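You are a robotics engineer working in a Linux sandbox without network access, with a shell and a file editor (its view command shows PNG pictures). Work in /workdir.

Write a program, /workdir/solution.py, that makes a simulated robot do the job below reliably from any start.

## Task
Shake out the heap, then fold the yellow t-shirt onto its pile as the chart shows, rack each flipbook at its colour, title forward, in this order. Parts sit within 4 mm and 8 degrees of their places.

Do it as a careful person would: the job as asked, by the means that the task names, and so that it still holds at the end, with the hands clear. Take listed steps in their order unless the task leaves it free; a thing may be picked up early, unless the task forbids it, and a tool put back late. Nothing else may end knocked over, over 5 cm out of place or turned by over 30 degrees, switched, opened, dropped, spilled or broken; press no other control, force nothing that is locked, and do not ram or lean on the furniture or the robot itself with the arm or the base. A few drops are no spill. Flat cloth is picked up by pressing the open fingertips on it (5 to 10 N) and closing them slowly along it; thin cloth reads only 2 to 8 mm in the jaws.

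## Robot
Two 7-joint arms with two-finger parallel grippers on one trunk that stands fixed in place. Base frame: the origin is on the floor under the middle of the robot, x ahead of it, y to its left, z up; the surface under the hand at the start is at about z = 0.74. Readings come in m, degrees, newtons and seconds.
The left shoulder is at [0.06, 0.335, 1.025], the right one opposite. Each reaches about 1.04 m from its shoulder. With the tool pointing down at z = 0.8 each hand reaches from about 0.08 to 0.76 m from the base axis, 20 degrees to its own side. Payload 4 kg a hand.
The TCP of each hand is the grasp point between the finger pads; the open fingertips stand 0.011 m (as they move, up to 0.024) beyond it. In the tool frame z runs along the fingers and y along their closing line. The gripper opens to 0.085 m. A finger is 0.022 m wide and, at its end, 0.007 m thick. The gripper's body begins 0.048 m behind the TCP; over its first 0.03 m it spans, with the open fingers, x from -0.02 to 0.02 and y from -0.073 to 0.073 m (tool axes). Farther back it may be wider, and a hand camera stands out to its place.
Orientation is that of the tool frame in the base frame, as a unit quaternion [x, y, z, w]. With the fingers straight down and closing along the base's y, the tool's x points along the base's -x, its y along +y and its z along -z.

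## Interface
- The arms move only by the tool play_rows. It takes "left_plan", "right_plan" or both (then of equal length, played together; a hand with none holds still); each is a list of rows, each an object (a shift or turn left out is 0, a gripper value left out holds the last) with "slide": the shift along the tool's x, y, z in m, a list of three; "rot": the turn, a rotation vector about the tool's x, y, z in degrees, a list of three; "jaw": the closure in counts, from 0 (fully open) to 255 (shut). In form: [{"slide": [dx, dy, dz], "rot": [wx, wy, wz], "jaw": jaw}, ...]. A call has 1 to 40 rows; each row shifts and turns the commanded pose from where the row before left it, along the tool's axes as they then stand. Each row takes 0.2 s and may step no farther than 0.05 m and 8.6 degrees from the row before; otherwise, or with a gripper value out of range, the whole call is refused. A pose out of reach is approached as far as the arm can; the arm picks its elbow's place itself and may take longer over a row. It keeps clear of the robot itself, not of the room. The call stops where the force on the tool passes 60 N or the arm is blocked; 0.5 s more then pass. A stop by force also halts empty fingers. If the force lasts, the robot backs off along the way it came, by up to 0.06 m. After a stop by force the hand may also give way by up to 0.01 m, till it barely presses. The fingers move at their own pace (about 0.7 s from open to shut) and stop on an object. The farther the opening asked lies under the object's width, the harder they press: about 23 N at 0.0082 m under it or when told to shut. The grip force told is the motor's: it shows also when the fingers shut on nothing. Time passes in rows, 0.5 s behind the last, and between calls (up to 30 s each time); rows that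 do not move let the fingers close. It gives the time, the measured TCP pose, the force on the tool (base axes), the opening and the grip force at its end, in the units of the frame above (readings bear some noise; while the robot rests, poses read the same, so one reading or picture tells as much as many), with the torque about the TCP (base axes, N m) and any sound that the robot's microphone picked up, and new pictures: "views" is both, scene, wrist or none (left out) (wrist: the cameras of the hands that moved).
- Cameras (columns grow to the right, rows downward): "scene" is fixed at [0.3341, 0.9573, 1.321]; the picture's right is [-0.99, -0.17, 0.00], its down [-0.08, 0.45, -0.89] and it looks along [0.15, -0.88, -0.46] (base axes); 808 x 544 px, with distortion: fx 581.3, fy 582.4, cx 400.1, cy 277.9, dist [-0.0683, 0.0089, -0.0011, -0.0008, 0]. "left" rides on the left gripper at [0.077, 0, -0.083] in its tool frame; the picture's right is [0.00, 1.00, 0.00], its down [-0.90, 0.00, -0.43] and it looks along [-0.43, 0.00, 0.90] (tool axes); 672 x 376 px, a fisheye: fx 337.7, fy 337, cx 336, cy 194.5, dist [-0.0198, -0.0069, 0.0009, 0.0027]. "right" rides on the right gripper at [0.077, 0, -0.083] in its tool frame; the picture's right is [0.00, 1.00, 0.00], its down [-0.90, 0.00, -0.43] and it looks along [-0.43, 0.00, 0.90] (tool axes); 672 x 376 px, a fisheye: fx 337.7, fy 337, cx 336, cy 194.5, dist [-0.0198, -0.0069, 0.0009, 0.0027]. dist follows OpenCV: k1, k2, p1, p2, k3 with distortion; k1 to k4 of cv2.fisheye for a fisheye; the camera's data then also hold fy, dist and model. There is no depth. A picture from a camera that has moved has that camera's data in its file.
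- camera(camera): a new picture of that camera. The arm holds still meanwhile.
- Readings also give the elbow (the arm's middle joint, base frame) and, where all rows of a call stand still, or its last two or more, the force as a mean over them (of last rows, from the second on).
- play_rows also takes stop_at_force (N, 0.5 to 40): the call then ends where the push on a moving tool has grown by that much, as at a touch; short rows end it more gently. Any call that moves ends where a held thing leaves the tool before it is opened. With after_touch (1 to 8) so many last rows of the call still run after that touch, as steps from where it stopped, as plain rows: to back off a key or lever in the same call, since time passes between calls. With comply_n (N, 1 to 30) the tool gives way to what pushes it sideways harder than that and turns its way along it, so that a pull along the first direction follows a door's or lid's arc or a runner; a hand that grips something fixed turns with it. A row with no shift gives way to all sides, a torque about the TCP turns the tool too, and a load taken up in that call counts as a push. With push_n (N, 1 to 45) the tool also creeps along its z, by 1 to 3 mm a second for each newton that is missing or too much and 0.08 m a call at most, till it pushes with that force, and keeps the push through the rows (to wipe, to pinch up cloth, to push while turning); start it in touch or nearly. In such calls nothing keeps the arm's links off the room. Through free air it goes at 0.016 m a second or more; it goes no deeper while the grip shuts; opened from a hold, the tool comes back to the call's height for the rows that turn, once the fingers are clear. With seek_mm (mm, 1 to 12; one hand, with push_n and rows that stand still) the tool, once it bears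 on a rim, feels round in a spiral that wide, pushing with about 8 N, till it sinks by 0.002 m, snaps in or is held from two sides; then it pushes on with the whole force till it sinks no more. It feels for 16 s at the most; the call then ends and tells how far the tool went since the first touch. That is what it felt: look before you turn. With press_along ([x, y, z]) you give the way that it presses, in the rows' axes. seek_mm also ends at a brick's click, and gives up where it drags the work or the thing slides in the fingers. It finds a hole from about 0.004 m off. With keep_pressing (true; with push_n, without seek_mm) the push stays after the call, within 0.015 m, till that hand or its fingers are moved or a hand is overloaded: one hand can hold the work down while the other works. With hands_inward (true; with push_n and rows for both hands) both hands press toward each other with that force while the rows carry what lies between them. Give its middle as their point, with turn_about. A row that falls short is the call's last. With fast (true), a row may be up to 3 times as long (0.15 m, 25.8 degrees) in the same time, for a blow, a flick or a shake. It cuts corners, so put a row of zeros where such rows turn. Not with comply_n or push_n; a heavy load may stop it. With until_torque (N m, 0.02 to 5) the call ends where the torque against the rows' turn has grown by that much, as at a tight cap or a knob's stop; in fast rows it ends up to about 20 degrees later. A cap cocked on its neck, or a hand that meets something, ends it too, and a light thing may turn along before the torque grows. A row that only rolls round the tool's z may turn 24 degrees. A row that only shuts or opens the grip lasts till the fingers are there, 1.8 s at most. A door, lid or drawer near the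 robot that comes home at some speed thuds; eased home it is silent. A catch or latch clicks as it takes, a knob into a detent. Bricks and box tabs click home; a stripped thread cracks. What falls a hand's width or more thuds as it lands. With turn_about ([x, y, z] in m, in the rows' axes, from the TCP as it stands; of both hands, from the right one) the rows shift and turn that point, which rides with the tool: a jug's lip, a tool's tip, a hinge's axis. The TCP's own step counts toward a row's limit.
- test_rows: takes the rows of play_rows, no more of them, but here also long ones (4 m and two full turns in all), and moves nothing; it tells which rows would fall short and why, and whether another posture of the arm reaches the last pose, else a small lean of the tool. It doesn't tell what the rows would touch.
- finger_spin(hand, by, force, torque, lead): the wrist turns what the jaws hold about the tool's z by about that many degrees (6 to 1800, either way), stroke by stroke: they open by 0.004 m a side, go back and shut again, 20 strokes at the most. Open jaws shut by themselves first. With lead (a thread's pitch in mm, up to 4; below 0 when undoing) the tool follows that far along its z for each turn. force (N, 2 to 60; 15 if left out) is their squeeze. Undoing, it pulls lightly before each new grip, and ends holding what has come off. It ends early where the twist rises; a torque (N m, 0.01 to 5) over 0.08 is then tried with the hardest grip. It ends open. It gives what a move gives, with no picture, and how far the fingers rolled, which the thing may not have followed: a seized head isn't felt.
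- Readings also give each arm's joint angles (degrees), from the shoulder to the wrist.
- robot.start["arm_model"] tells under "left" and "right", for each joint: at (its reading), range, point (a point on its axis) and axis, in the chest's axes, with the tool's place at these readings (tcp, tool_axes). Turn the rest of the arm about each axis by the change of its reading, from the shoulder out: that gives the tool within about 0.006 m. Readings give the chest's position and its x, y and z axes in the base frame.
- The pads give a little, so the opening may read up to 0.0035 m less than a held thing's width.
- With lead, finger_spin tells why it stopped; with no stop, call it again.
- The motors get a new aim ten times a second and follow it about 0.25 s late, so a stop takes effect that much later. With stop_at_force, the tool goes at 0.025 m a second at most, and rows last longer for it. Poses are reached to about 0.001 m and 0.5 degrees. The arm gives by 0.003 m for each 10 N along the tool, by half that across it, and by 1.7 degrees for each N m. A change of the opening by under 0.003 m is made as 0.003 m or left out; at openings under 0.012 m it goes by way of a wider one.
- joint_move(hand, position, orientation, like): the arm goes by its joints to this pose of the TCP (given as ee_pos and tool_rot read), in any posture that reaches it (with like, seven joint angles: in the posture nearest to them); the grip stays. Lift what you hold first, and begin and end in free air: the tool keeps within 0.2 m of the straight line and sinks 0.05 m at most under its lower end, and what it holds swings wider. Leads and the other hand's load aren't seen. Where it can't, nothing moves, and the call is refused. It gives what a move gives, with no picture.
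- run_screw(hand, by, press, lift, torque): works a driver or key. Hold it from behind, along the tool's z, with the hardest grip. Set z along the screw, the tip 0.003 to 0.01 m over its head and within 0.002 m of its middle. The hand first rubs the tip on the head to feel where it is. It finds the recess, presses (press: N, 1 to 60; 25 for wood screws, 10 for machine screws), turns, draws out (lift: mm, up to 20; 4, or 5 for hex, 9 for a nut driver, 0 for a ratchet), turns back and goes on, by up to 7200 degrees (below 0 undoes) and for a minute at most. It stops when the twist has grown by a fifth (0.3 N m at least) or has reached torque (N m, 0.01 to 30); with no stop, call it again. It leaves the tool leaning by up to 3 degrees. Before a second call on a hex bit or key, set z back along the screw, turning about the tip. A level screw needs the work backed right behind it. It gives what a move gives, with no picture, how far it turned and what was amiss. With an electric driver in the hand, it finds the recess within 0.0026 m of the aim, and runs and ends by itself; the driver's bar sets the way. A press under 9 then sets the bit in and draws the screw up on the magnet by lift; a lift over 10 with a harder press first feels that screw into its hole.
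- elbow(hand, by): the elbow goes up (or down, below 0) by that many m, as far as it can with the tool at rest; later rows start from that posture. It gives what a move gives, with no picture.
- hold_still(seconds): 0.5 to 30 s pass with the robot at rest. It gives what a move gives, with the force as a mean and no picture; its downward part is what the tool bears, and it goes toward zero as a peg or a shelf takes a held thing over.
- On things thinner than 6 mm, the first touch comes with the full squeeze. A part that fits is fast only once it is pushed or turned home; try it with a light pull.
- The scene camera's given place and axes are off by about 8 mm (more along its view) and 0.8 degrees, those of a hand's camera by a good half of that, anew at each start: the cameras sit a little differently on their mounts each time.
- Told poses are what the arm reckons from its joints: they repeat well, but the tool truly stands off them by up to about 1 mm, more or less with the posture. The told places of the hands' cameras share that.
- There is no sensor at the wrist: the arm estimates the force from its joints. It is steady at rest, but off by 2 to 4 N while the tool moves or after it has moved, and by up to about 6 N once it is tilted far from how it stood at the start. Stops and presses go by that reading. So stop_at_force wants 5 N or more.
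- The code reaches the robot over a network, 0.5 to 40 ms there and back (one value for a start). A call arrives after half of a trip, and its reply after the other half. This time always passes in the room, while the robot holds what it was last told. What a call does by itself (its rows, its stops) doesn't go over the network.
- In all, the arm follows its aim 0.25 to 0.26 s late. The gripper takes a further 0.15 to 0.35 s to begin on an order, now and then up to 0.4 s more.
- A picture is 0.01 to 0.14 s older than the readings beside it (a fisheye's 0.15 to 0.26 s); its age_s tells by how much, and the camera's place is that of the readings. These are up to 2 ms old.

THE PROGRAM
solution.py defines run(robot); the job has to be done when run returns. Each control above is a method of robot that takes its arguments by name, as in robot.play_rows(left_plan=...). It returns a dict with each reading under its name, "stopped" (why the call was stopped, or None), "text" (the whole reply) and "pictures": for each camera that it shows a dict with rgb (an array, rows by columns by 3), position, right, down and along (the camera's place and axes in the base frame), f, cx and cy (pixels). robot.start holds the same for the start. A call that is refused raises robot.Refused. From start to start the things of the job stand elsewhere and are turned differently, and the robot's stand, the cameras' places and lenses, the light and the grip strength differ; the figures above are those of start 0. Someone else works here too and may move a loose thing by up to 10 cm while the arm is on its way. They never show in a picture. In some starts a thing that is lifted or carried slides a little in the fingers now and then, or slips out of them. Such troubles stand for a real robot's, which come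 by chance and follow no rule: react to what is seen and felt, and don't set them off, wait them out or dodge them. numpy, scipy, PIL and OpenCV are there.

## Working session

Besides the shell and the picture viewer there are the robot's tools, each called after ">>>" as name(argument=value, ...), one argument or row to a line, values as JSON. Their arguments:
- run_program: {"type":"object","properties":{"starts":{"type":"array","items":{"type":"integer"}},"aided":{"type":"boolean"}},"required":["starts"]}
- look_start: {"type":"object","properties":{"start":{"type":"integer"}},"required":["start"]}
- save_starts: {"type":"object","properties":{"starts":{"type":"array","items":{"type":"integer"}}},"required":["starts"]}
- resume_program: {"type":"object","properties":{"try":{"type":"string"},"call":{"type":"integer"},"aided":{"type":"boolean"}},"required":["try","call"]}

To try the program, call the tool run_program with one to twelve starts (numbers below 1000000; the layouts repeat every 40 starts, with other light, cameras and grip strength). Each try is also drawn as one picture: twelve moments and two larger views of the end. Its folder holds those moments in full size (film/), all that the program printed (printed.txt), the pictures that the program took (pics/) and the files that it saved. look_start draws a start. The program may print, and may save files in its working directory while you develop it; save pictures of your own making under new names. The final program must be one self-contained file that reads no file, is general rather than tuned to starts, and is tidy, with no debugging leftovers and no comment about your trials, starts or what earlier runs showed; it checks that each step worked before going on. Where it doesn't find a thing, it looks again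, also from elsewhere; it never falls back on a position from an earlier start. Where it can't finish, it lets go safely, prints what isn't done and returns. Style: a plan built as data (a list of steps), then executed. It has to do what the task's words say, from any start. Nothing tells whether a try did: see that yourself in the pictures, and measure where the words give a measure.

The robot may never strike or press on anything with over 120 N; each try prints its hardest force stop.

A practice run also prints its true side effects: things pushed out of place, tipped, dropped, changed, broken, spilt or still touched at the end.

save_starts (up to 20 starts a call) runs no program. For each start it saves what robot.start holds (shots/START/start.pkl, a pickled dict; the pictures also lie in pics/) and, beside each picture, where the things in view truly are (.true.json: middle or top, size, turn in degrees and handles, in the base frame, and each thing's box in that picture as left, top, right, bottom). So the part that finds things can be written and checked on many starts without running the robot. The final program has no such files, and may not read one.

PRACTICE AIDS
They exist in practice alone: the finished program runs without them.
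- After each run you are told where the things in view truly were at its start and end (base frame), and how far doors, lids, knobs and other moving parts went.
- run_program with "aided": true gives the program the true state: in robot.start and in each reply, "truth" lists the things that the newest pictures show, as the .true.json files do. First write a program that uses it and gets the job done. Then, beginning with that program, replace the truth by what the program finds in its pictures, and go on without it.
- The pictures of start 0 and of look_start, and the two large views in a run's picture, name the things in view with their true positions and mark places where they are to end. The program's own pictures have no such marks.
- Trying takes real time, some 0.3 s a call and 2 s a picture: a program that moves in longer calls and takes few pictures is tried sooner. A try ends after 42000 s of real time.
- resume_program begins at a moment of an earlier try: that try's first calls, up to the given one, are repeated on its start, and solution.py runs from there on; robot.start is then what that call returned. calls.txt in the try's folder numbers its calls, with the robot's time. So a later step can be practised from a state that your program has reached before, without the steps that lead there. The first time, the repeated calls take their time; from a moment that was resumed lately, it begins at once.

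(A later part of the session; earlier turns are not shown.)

View /workdir/tmp/m.png

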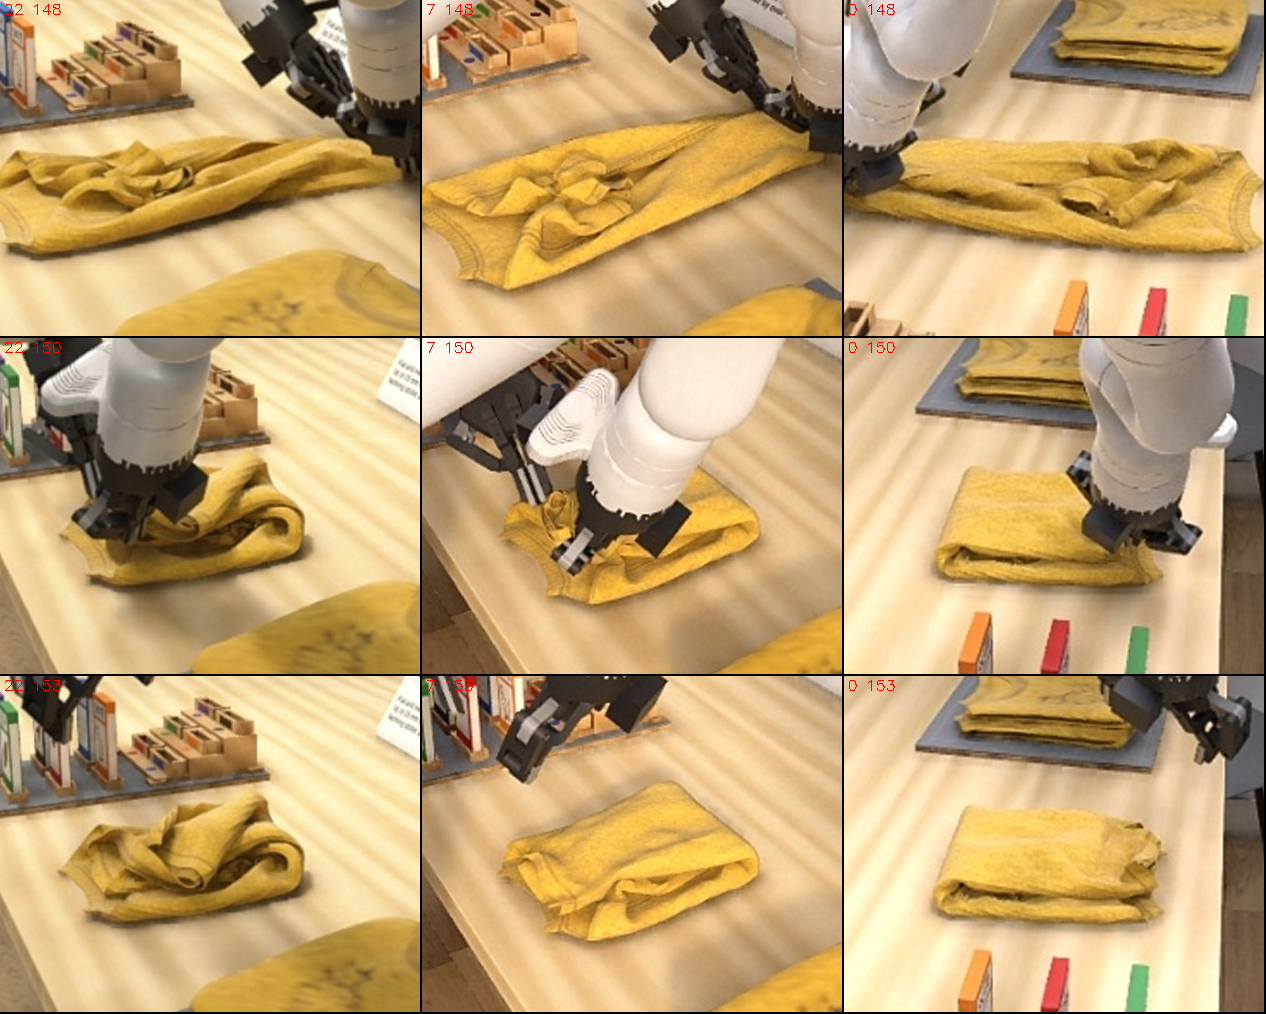

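```bash
cd /workdir; wc -l src/parts/*.py; cat src/parts/00_head.py src/parts/10_geometry.py src/parts/20_view.py src/parts/30_rig.py
```

```text
   43 src/parts/00_head.py
  132 src/parts/10_geometry.py
  107 src/parts/20_view.py
  101 src/parts/30_rig.py
  103 src/parts/40_findrack.py
  121 src/parts/50_findshirt.py
  130 src/parts/60_survey.py
  117 src/parts/62_cloth.py
  119 src/parts/64_spread.py
  155 src/parts/66_fold.py
   83 src/parts/70_books.py
   54 src/parts/90_plan.py
 1265 total
"""Shake out, fold and stack the t-shirt, then rack the flipbooks by colour."""
import itertools
from collections import Counter, namedtuple
from functools import partial

import cv2
import numpy as np
from scipy import ndimage
from scipy.optimize import least_squares, linear_sum_assignment
from scipy.spatial.transform import Rotation

HANDS = ("left", "right")
SIDE = {"left": 1, "right": -1}
OTHER = {"left": "right", "right": "left"}
UP = np.array([0.0, 0.0, 1.0])
TABLE = 0.74

# The robot. Tool axes: z along the fingers, y along their closing line, camera on the +x side.
SHOULDER = {hand: np.array([0.06, 0.335 * SIDE[hand], 1.025]) for hand in HANDS}
UPPER_ARM, FOREARM, WRIST_TO_TCP = 0.4208, 0.3143, 0.3095
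ARM_FOLDED, ARM_SPAN, WRIST_BEND = 0.275, 0.70, 106.0
FINGER_TIP = 0.022
CAMERA_PLACE = np.array([0.077, 0.0, -0.083])
CAMERA_AXES = np.array([[0, 1, 0], [-0.9034, 0, -0.4288], [-0.4288, 0, 0.9034]]).T
FINGER_IN_PICTURE = np.array([(35, 380), (75, 295), (130, 280), (185, 228), (238, 228), (240, 310), (205, 380)])
OPEN, SHUT = 0, 255

# The shirt, lying flat and as the chart folds it, and its pile.
SHIRT_LONG, BODY_HALF, CUFF_SPAN = 0.425, 0.153, 0.445
FOLDED_LONG, FOLDED_HALF = 0.224, 0.091
PILE_TOP = TABLE + 0.051
BESIDE_PILE = 0.148     # from the pile's middle to where open fingers clear its board

# The rack, in a frame between the dots of its middle tier: (ahead, left, height) of each colour dot.
BOARD_TOP = TABLE + 0.009
DOTS = np.array([(0.044 * (tier - 1), 0.038 * side, BOARD_TOP + 0.009 + 0.02 * tier)
                 for tier in range(3) for side in (1, -1)])
DOT_RADIUS, DOT_TO_POCKET, POCKET_DEPTH = 0.0062, 0.0208, 0.016
BOOK_THICK, BOOK_WIDE, BOOK_TALL = 0.012, 0.056, 0.104


class Trouble(Exception):
    """A step did not work out."""
# ---------------------------------------------------------------- geometry

def vec(*values):
    return np.array(values, float)


def unit(v):
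    return np.asarray(v, float) / np.linalg.norm(v)


def at_height(point, z):
    return vec(point[0], point[1], z)


def turn(axis, degrees):
    i, j = {"x": (1, 2), "y": (2, 0), "z": (0, 1)}[axis]
    matrix, angle = np.eye(3), np.radians(degrees)
    matrix[i, i] = matrix[j, j] = np.cos(angle)
    matrix[j, i], matrix[i, j] = np.sin(angle), -np.sin(angle)
    return matrix


def heading_of(v):
    return float(np.degrees(np.arctan2(v[1], v[0])))


def towards(heading):
    return turn("z", heading)[:, 0]


def wrap(degrees):
    return (degrees + 180.0) % 360.0 - 180.0


class Frame:
    """An upright frame: `ahead` runs along its heading, `left` across it."""

    def __init__(self, origin, heading=0.0):
        self.origin, self.heading = at_height(origin, 0.0), float(heading)
        self.axes = turn("z", heading)

    def point(self, ahead, left=0.0, z=TABLE):
        return self.origin + np.stack(np.broadcast_arrays(ahead, left, z), -1) @ self.axes.T

    def local(self, points):
        return (np.asarray(points)[..., :2] - self.origin[:2]) @ self.axes[:2, :2]

    def moved(self, ahead, left=0.0, by=0.0):
        return Frame(self.point(ahead, left), self.heading + by)


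def facing(heading, lean=0.0, roll=0.0):
    """Fingers down, tilted by `lean` toward `heading` and by `roll` to its left; the camera leads."""
    return turn("z", heading) @ turn("x", roll) @ turn("y", -lean) @ np.diag([1.0, -1.0, -1.0])


def tilted(axes, heading, by):
    """The same tool with its fingers swung further toward `heading`."""
    return turn("z", heading) @ turn("y", -by) @ turn("z", -heading) @ axes


def bearing(hand, point):
    return heading_of(point - SHOULDER[hand])


def stretch(hand, place, axes):
    """How far the wrist is from the shoulder at this tool pose."""
    return np.linalg.norm(place - WRIST_TO_TCP * axes[:, 2] - SHOULDER[hand])


def tips_at(point, axes, clear=0.0):
    """The tool pose that puts the lowest edge of the fingertips `clear` above a point."""
    return point - FINGER_TIP * axes[:, 2] + (0.011 * abs(axes[2, 0]) + clear) * UP, axes


def lean_for(hand, points, heading, liked=0):
    """The lean toward `heading`, nearest to the liked one, with which the fingertips reach all the points."""
    for lean in sorted(range(-20, 70), key=lambda lean: abs(lean - liked)):
        if all(ARM_FOLDED < stretch(hand, *tips_at(point, facing(heading, lean))) < ARM_SPAN for point in points):
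            return lean
    return 70


def sight(hand, place, target, heading=0.0):
    """The tool pose whose camera looks at `target` from `place`, or from as near it as the arm gets."""
    place = np.array(place, float)
    for _ in range(80):
        along = unit(target - place)
        right = unit(np.cross(along, towards(heading)))
        axes = np.array([right, np.cross(along, right), along]).T @ CAMERA_AXES.T
        tcp = place - axes @ CAMERA_PLACE
        span = stretch(hand, tcp, axes)
        if ARM_FOLDED < span < ARM_SPAN:
            break
        place += 0.01 * towards(bearing(hand, place)) * (1 if span <= ARM_FOLDED else -1)
    return tcp, axes


def elbow_up(hand, place, axes):
    """The joint angles that give a tool pose with the elbow on top."""
    wrist = place - WRIST_TO_TCP * axes[:, 2] - SHOULDER[hand]
    span = np.linalg.norm(wrist)

    def corner(a, b, opposite):
        return np.degrees(np.arccos(np.clip((a * a + b * b - opposite ** 2) / (2 * a * b), -1, 1)))

    swing = heading_of(wrist)
    shoulder = np.degrees(np.arccos(wrist[2] / span)) - corner(UPPER_ARM, span, FOREARM)
    elbow = 180.0 - corner(UPPER_ARM, FOREARM, span)
    wrist_turn = (turn("z", swing) @ turn("y", shoulder + elbow)).T @ axes @ turn("z", 180)
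    roll = heading_of(wrist_turn[:, 2])
    roll = roll if abs(roll) < 100 else wrap(roll + 180)
    rest = turn("z", -roll) @ wrist_turn
    pitch, spin = heading_of(rest[[2, 0], 2]), heading_of(rest[1, [1, 0]])
    side = SIDE[hand]
    return [float(angle) for angle in (-side * swing, shoulder, 0, elbow, side * roll, pitch, side * spin)]


def within_reach(hand, point, axes, give=0.0):
    """The pose with the fingertips at a point, tilted from `axes` no more than the arm needs.

    With `give`, the point may come that much nearer to the shoulder."""
    heading = bearing(hand, point)
    for nearer in np.arange(0.0, give + 0.001, 0.02):
        for by in sorted(range(-40, 86, 2), key=abs):
            pose = tips_at(point - nearer * towards(heading), tilted(axes, heading, by))
            downward = -pose[1][2, 2]
            span = ARM_SPAN + (0.02 if downward < 0.35 else 0.0)
            if downward > 0.05 and ARM_FOLDED < stretch(hand, *pose) < span:
                if abs(elbow_up(hand, *pose)[5]) < WRIST_BEND:
                    return pose
    raise Trouble(f"the {hand} hand cannot reach {np.round(point, 2)}")
# ---------------------------------------------------------------- pictures

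def tint_of(colours):
    """How yellow each colour is."""
    red, green, blue = np.moveaxis(colours + 4.0, -1, 0)
    return np.log(np.sqrt(red * green) / blue)


class View:
    """A hand camera's picture. `mount` is that camera's shift and turn from its told place."""

    def __init__(self, picture, mount):
        self.rgb = np.asarray(picture["rgb"])
        self.mount = mount
        self.told_place = np.array(picture["position"], float)
        self.told_axes = np.array([picture["right"], picture["down"], picture["along"]], float).T
        self.focal = vec(picture["f"], picture["fy"])
        self.middle = vec(picture["cx"], picture["cy"])
        self.lens = np.append(np.asarray(picture["dist"], float)[::-1], 1.0)
        self.free = np.ones(self.rgb.shape[:2], np.uint8)
        mirrored = FINGER_IN_PICTURE * (-1, 1) + (self.rgb.shape[1], 0)
        cv2.fillPoly(self.free, [FINGER_IN_PICTURE, mirrored], 0)
        smooth = cv2.blur(self.rgb, (3, 3))
        self.free[(tint_of(smooth) > 0.7) & (smooth[..., 0] > 110)] = 1

    @property
    def place(self):
        return self.told_place + self.told_axes @ self.mount[:3]

    @property
    def axes(self):
        return self.told_axes @ Rotation.from_rotvec(self.mount[3:]).as_matrix()

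    def pixels(self, points):
        seen = (points - self.place) @ self.axes
        radius = np.linalg.norm(seen[..., :2], axis=-1, keepdims=True) + 1e-9
        angle = np.arctan2(radius, seen[..., 2:])
        bent = angle * np.polyval(self.lens, np.minimum(angle, 1.4) ** 2)
        return self.middle + self.focal * seen[..., :2] * bent / radius

    def rays(self, pixels):
        flat = (np.asarray(pixels, float) - self.middle) / self.focal
        bent = np.linalg.norm(flat, axis=-1, keepdims=True) + 1e-9
        angle = bent
        for _ in range(4):
            angle = bent / np.polyval(self.lens, angle ** 2)
        return np.concatenate([flat / bent * np.sin(angle), np.cos(angle)], -1) @ self.axes.T

    def hide(self, frame, ahead, left, top):
        """Leave out the part of the picture that a box on the table takes up."""
        steps = np.linspace(-1, 1, 5)
        box = frame.point(ahead * steps[:, None, None], left * steps[None, :, None], vec(TABLE, top))
        corners = np.clip(self.pixels(box).reshape(-1, 2), -2000, 2000).astype(np.int32)
        cv2.fillConvexPoly(self.free, cv2.convexHull(corners), 0)

    def sample(self, points):
        """The colours at a grid of points, and which of them are in the picture, clear of the fingers."""
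        where = self.pixels(points).astype(np.float32)
        colours = cv2.remap(self.rgb.astype(np.float32), where, None, cv2.INTER_LINEAR)
        return colours, cv2.remap(self.free, where, None, cv2.INTER_NEAREST) > 0


class Patch:
    """A level grid of points about a frame's origin: rows run ahead, columns to the left."""

    def __init__(self, frame, ahead, left, z, pitch):
        self.frame, self.z, self.pitch = frame, z, pitch
        self.ahead = pitch * np.arange(-round(ahead / pitch), round(ahead / pitch) + 1)
        self.left = pitch * np.arange(-round(left / pitch), round(left / pitch) + 1)
        self.points = frame.point(self.ahead[:, None], self.left[None, :], z)

    def point(self, row, column):
        return self.frame.point(self.ahead[0] + self.pitch * row, self.left[0] + self.pitch * column, self.z)


def calibrate(views):
    """Fit the views' common mount so that the rays to features which two of them show meet."""
    mount, sift, matcher = views[0].mount, cv2.SIFT_create(contrastThreshold=0.015), cv2.BFMatcher()
    features = [sift.detectAndCompute(cv2.cvtColor(view.rgb, cv2.COLOR_RGB2GRAY), view.free) for view in views]
    pairs = []
    for i, j in itertools.combinations(range(len(views)), 2):
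        (spots_i, marks_i), (spots_j, marks_j) = features[i], features[j]
        if min(len(spots_i), len(spots_j)) < 2:
            continue
        good = [a for a, b in matcher.knnMatch(marks_i, marks_j, k=2) if a.distance < 0.75 * b.distance]
        if good:
            pairs.append((views[i], np.array([spots_i[m.queryIdx].pt for m in good]),
                          views[j], np.array([spots_j[m.trainIdx].pt for m in good])))
    expected = np.repeat([0.003, 0.005], 3)

    def misses(scaled):
        mount[:] = scaled * expected
        found = [scaled]
        for a, pixels_a, b, pixels_b in pairs:
            base = unit(b.place - a.place)
            normal_a, normal_b = np.cross(base, a.rays(pixels_a)), np.cross(base, b.rays(pixels_b))
            spread = np.sqrt(np.sum(normal_a ** 2 + normal_b ** 2, 1))
            found.append(a.focal[0] * np.cross(normal_a, normal_b) @ base / spread)
        return np.concatenate(found)

    scaled = np.zeros(6)
    for tolerance in (3.0, 1.0, 0.5):
        scaled = least_squares(misses, scaled, loss="cauchy", f_scale=tolerance).x
    agreeing = int(np.sum(np.abs(misses(scaled)[6:]) < 1.0))
    if agreeing < 40:
        mount[:] = 0.0
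    return agreeing >= 40
# ---------------------------------------------------------------- arms

class Rig:
    """The robot's controls in terms of base-frame poses: a pose is (place, axes)."""

    def __init__(self, robot):
        self.robot = robot
        self.state = dict(robot.start)
        self.mounts = {hand: np.zeros(6) for hand in HANDS}
        self.aims = {}

    def call(self, control, **arguments):
        try:
            reply = getattr(self.robot, control)(**arguments)
        except self.robot.Refused as refusal:
            raise Trouble(f"{control} was refused: {refusal}") from refusal
        self.state.update(reply)
        return reply

    def pose(self, hand):
        return vec(*self.state[hand + "_ee_pos"]), Rotation.from_quat(self.state[hand + "_tool_rot"]).as_matrix()

    def opening(self, hand):
        return self.state[hand + "_opening"]

    def force(self, hand):
        return vec(*self.state[hand + "_ft_force"])

    def commanded(self, hand):
        """Where rows start from: an arm that presses on something stands short of its aim."""
        if hand in self.aims and np.linalg.norm(self.force(hand)) > 3.5:
            return self.aims[hand]
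        return self.pose(hand)

    def follow(self, ways, step=0.045, twist=8.0, slack=0.016, **options):
        """Lead the hands together through their ways, lists of (place, axes) or (place, axes, jaw).

        Returns why a touch stopped them, if `stop_at_force` is given and one did."""
        here = {hand: self.commanded(hand) for hand in ways}
        plans = {hand: [] for hand in ways}
        for goals in zip(*ways.values()):
            legs = {hand: (goal[0] - here[hand][0], Rotation.from_matrix(here[hand][1].T @ goal[1]).as_rotvec())
                    for hand, goal in zip(ways, goals)}
            count = max(1, *(int(np.ceil(max(np.linalg.norm(shift) / step, np.degrees(np.linalg.norm(spin)) / twist)))
                             for shift, spin in legs.values()))
            for hand, goal in zip(ways, goals):
                shift, spin = legs[hand]
                for k in range(count):
                    axes = here[hand][1] @ Rotation.from_rotvec(spin * k / count).as_matrix()
                    row = {"slide": (axes.T @ shift / count).tolist(), "rot": np.degrees(spin / count).tolist()}
                    plans[hand].append({**row, "jaw": int(goal[2])} if len(goal) > 2 else row)
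                here[hand] = goal[:2]
        stopped = None
        for first in range(0, len(next(iter(plans.values()))), 40):
            rows = {hand + "_plan": plan[first:first + 40] for hand, plan in plans.items()}
            stopped = self.call("play_rows", **rows, **options).get("stopped")
            if stopped:
                break
        missed = [hand for hand in ways if np.linalg.norm(self.pose(hand)[0] - here[hand][0]) > slack]
        if not (stopped or missed):
            self.aims.update(here)
            return None
        for hand in ways:
            self.aims.pop(hand, None)
        if stopped and "stop_at_force" in options and "left the tool" not in stopped:
            return stopped
        raise Trouble(stopped or f"the {missed[0]} hand fell short of its place")

    def move(self, goals, **options):
        return self.follow({hand: [goal] for hand, goal in goals.items()}, **options)

    def dash(self, ways):
        self.follow(ways, step=0.14, twist=20.0, slack=0.025, fast=True)

    def shifted(self, hand, shift):
        place, axes = self.pose(hand)
        return place + shift, axes

    def tips(self, hand):
        place, axes = self.pose(hand)
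        return place + FINGER_TIP * axes[:, 2]

    def travel(self, hand, place, axes):
        """Go through free air by the joints, which also sets the elbow back on top."""
        self.aims.pop(hand, None)
        try:
            self.call("joint_move", hand=hand, position=place.tolist(), like=elbow_up(hand, place, axes),
                      orientation=Rotation.from_matrix(axes).as_quat().tolist())
        except Trouble:
            self.move({hand: (place, axes)})
        if np.linalg.norm(self.pose(hand)[0] - place) > 0.012:
            raise Trouble(f"the {hand} hand did not get to its place")

    def jaws(self, closures):
        self.call("play_rows", **{hand + "_plan": [{"jaw": int(jaw)}] for hand, jaw in closures.items()})

    def look(self, hand):
        return View(self.call("camera", camera=hand)["pictures"][hand], self.mounts[hand])

    def settle(self):
        self.call("hold_still", seconds=0.5)
```

```bash
cd /workdir; cat src/parts/62_cloth.py src/parts/64_spread.py
```

```text
# ---------------------------------------------------------------- handling cloth

HOVER = 0.15
PINCH_JAW = 175


def has_cloth(job, hand):
    return 0.0008 < job.rig.opening(hand) < 0.025


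def check_hold(job):
    for hand in job.holding:
        if not has_cloth(job, hand):
            raise Trouble(f"the {hand} hand lost the shirt")


def press_and_pinch(job, hand, point, axes, jaw):
    """Press the open fingertips on the cloth, shut them, and shut them home just above the table."""
    rig = job.rig
    rig.follow({hand: [(*tips_at(point, axes, clear), jaw) for clear in (0.03, 0.004)]})
    rig.call("play_rows", **{hand + "_plan": [{"jaw": jaw}] * 2 + [{"jaw": SHUT}]}, push_n=7,
             press_along=(axes.T @ -UP).tolist())
    rig.aims.pop(hand, None)
    rig.move({hand: rig.shifted(hand, 0.02 * UP)})
    rig.jaws({hand: SHUT})


def pinch(job, grips, jaw=PINCH_JAW, clear=None):
    """Pinch the cloth up at {hand: (point, axes)}: by feel, or with the fingertips `clear` of the table."""
    rig = job.rig
    hovers = {hand: within_reach(hand, point + HOVER * UP, axes, give=0.06) for hand, (point, axes) in grips.items()}
    for hand in sorted(HANDS, key=lambda hand: abs(job.work.local(rig.pose(hand)[0])[1])):
        if hand in grips:
            rig.travel(hand, *hovers[hand])
        elif hand not in job.holding:
            park(job, hand)
    if clear is not None:
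        rig.follow({hand: [(*tips_at(point, axes, above), jaw) for above in (0.05, clear + 0.01, clear)]
                    for hand, (point, axes) in grips.items()})
        rig.jaws({hand: SHUT for hand in grips})
    for hand, (point, axes) in grips.items():
        for width in (min(jaw, 150), 120):
            if clear is None and width > 120 or not has_cloth(job, hand):
                press_and_pinch(job, hand, point, axes, width)
        job.holding.add(hand)
    check_hold(job)


def carry(job, ways, quick=False):
    """Lead the holding hands along their ways and check that the cloth came along."""
    if quick:
        job.rig.dash(ways)
    else:
        job.rig.follow(ways, twist=8.4)
    check_hold(job)


def release(job, away=None, jaw=165):
    """Open the holding hands and draw them up, each first a little along its own way `away`."""
    rig, hands = job.rig, sorted(job.holding)
    job.holding = set()
    rig.jaws({hand: jaw for hand in hands})
    ways = {}
    for hand in hands:
        aside = away[hand] if away else np.zeros(3)
        rise = max(0.03, TABLE + HOVER + 0.02 - rig.tips(hand)[2])
        top = within_reach(hand, rig.tips(hand) + aside + rise * UP, rig.pose(hand)[1], give=0.1)
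        ways[hand] = [rig.shifted(hand, aside + 0.02 * UP), top, (*top, OPEN)]
    rig.follow(ways, step=0.07, twist=16.0, slack=0.03, fast=True)


def abreast(job, stations, toe=0.0):
    """Ways for both hands side by side in the work frame, through (ahead, half their distance, height, lean)."""
    return {hand: [within_reach(hand, job.work.point(ahead, SIDE[hand] * half, TABLE + height),
                                facing(job.work.heading - SIDE[hand] * toe, lean))
                   for ahead, half, height, lean in stations] for hand in HANDS}


def shake(job, stroke, times):
    """Jerk what the hands hold up and down."""
    ways = {}
    for hand in job.holding:
        high = within_reach(hand, job.rig.tips(hand) + stroke * UP, job.rig.pose(hand)[1], give=0.06)
        ways[hand] = ([high] * 2 + [job.rig.pose(hand)] * 2) * times
    carry(job, ways, quick=True)


def grip_toward(hand, point, inward, lean=12):
    """A grip whose fingers lean into the cloth as far as the arm's own direction allows."""
    heading = bearing(hand, point)
    heading += np.clip(wrap(heading_of(inward) - heading), -20, 20) * (abs(wrap(heading_of(inward) - heading)) < 90)
    return point, facing(heading, lean_for(hand, [point], heading, lean))


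def let_go(job):
    """After a trouble: lay down what cloth is held, open the hands and lift them clear."""
    rig = job.rig
    try:
        held = [hand for hand in job.holding if has_cloth(job, hand)]
        if held and max(rig.tips(hand)[2] for hand in held) > TABLE + 0.13:
            middle = np.mean([rig.tips(hand) for hand in job.holding], 0)
            spots = (job.work.point(0.36, 0, max(middle[2], TABLE + 0.3)), job.work.point(0.1, 0, TABLE + 0.07))
            rig.follow({hand: [within_reach(hand, spot + 0.7 * (rig.tips(hand) - middle), facing(0, 20), give=0.1)
                               for spot in spots] for hand in job.holding}, slack=0.05)
            job.last_seen = job.work.point(0.22)
    except Trouble as trouble:
        print(f"The shirt could not be laid down gently: {trouble}")
    job.holding = set()
    for hand in HANDS:
        try:
            if rig.tips(hand)[2] < TABLE + HOVER + 0.03:
                rig.jaws({hand: max(OPEN, int(228 - 2700 * (rig.opening(hand) + 0.012)))})
                top = within_reach(hand, at_height(rig.tips(hand), TABLE + 0.2), rig.pose(hand)[1], give=0.1)
                rig.move({hand: top}, slack=0.05)
            rig.jaws({hand: OPEN})
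        except Trouble as trouble:
            print(f"The {hand} hand could not be drawn back: {trouble}")
# ---------------------------------------------------------------- shaking out and spreading

def heap_tip(shape):
    """A loose end of a bunched shirt: where its long axis comes out toward the left hand."""
    offsets = (shape.inside - shape.centre)[:, :2]
    axis = np.linalg.eigh(np.cov(offsets.T))[1][:, 1]
    axis *= np.sign(axis @ vec(-1.0, 1.0))
    local = Frame(shape.centre, heading_of(axis)).local(shape.outline)
    if shape.area > 0.045 or np.ptp(local[:, 0]) > 0.3:
        return shape.inset(shape.outline[local[:, 0].argmax()], 0.022)
    rim = shape.outline[(np.abs(local[:, 1] + 0.008) < 0.012) & (local[:, 0] > 0)]
    return at_height(rim.mean(0) - 0.012 * unit(rim.mean(0) - shape.centre), TABLE)


def hang_and_lay(job, half):
    """Shake the shirt between both hands and lay it down toward the robot; returns where they let go."""
    rig = job.rig
    lift = {hand: [within_reach(hand, rig.tips(hand) + 0.11 * UP, rig.pose(hand)[1], give=0.04)] for hand in HANDS}
    hang = abreast(job, [(0.37, half, 0.4, 30)], toe=10)
    lay = abreast(job, [(0.42, half, 0.31, 30), (0.16, half - 0.02, 0.08, 15), (0.085, min(half, 0.18), 0.025, 10)], toe=10)
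    carry(job, {hand: lift[hand] + hang[hand] for hand in HANDS})
    shake(job, 0.09, 2)
    carry(job, lay)
    ends = {hand: at_height(rig.tips(hand), TABLE) for hand in HANDS}
    release(job, jaw=140)
    job.last_seen = job.work.point(0.23)
    return ends


def shake_out(job, shape, point):
    """Shake the shirt by one point, drag it out long, and take its far tip in the other hand."""
    rig, work = job.rig, job.work

    def aloft(ahead, left, height, lean):
        spot = work.point(ahead, left, TABLE + height)
        return within_reach("right", spot, facing(bearing("right", spot), lean), give=0.2)

    grip = grip_toward("right", point, shape.centre - point, 15)
    lift = [within_reach("right", point + 0.25 * UP, grip[1], give=0.1), aloft(0.33, -0.05, 0.52, 50)]
    drag = [aloft(0.33, 0.16, 0.48, 45), aloft(0.37, -0.2, 0.09, 15), aloft(0.37, -0.3, 0.045, 15)]
    park(job, "left")
    pinch(job, {"right": grip})
    carry(job, {"right": lift})
    shake(job, 0.11, 2)
    carry(job, {"right": drag})
    job.last_seen = work.point(0.35, -0.08)
    rig.move({"left": sight("left", work.point(0.32, 0.12, TABLE + 0.42), work.point(0.34, 0.05))},
             step=0.07, twist=14.0, fast=True)
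    view = hide_furniture(job, rig.look("left"))
    shapes = yellow_shapes([view], Patch(work.moved(0.35, -0.03), 0.25, 0.33, TABLE + 0.004, 0.002))
    if not shapes:
        raise Trouble("the dragged shirt is not to be seen")
    tip = shapes[0].inset(shapes[0].farthest(rig.tips("right")), 0.024)
    pinch(job, {"left": (tip, facing(bearing("left", tip), lean_for("left", [tip], bearing("left", tip), 10)))})
    return hang_and_lay(job, np.linalg.norm(rig.tips("left") - rig.tips("right")) / 2 + 0.004)


def off_board(job, point):
    """The point, moved to the left as far as the fingers need to clear the pile's board."""
    ahead, left = job.pile.local(point)
    return job.pile.point(ahead, max(left, BESIDE_PILE + 0.004)) if abs(ahead) < 0.17 and left > 0.09 else point


def regrip_cuffs(job, shape, ends):
    """Swap one grip for the free tip on its side, so that the shirt hangs by both cuffs."""
    tip = shape.outline[job.work.local(shape.outline)[:, 0].argmax()]
    hand = "left" if job.work.local(tip)[1] > job.work.local(shape.centre)[1] else "right"
    kept = shape.inside[np.linalg.norm((shape.inside - ends[OTHER[hand]])[:, :2], axis=1).argmin()]
    tip = shape.farthest(kept) if np.linalg.norm(shape.farthest(kept) - tip) < 0.1 else tip
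    points = {hand: shape.inset(tip, 0.024), OTHER[hand]: shape.inset(kept, 0.006)}
    points["right"] = off_board(job, points["right"])
    pinch(job, {hand: grip_toward(hand, point, shape.centre - point) for hand, point in points.items()})
    return hang_and_lay(job, min(np.linalg.norm(points["left"] - points["right"]) + 0.004, CUFF_SPAN) / 2)


def lay_by_hem(job, shape, hem):
    """Lift the shirt by its hem corners, shake it and lay it down away from the robot."""
    grips = {}
    for hand in HANDS:
        local = hem.local(shape.outline)
        ahead, left = local[(local[:, 0] + SIDE[hand] * local[:, 1] - 9 * (local[:, 0] < -0.07)).argmax()]
        point = hem.point(ahead - 0.02, left - SIDE[hand] * 0.02)
        heading = (hem.heading + bearing(hand, point)) / 2
        grips[hand] = point, facing(heading, lean_for(hand, [point], heading, 15))
    half = np.linalg.norm(grips["left"][0] - grips["right"][0]) / 2 + 0.003
    start = np.mean([job.work.local(point)[0] for point, _ in grips.values()])
    lift = abreast(job, [(start - 0.05, half, 0.12, 15), (0.17, half, 0.46, 15)])
    lay = abreast(job, [(0.0, half, 0.42, 5), (0.32, half, 0.07, 20), (0.415, half, 0.006, 20)])
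    pinch(job, grips, clear=0.0015)
    carry(job, lift)
    shake(job, 0.06, 1)
    carry(job, lay)
    release(job)
    job.last_seen = job.work.point(0.2)


def spread_shirt(job):
    """Look, and take the next step toward a shirt that lies flat, face down, with its collar near."""
    ends, hem_lays = None, 0
    for _ in range(10):
        shape = find_shirt(job)
        hem = find_hem(shape, job.work.heading)
        flat = flat_frame(shape, hem) if hem else None
        if flat and shows_print(shape, flat):
            cuff = shape.outline[flat.local(shape.outline)[:, 1].argmax()]
            ends, hem_lays = shake_out(job, shape, shape.inset(cuff, 0.018)), 0
        elif flat and abs(flat.heading - job.work.heading) < 8 and abs(job.work.local(flat.point(0.13))[1]) < 0.022:
            job.shirt, job.edges = flat, {}
            job.sleeves = {side: shape.side_edge(flat, 0.13, side, 0.008) for side in (1, -1)}
            return
        elif hem and hem_lays < 3:
            lay_by_hem(job, shape, hem)
            ends, hem_lays = None, hem_lays + 1
        elif ends:
            regrip_cuffs(job, shape, ends)
            ends = None
        else:
            ends, hem_lays = shake_out(job, shape, heap_tip(shape)), 0
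    raise Trouble("the shirt would not lie flat")
```

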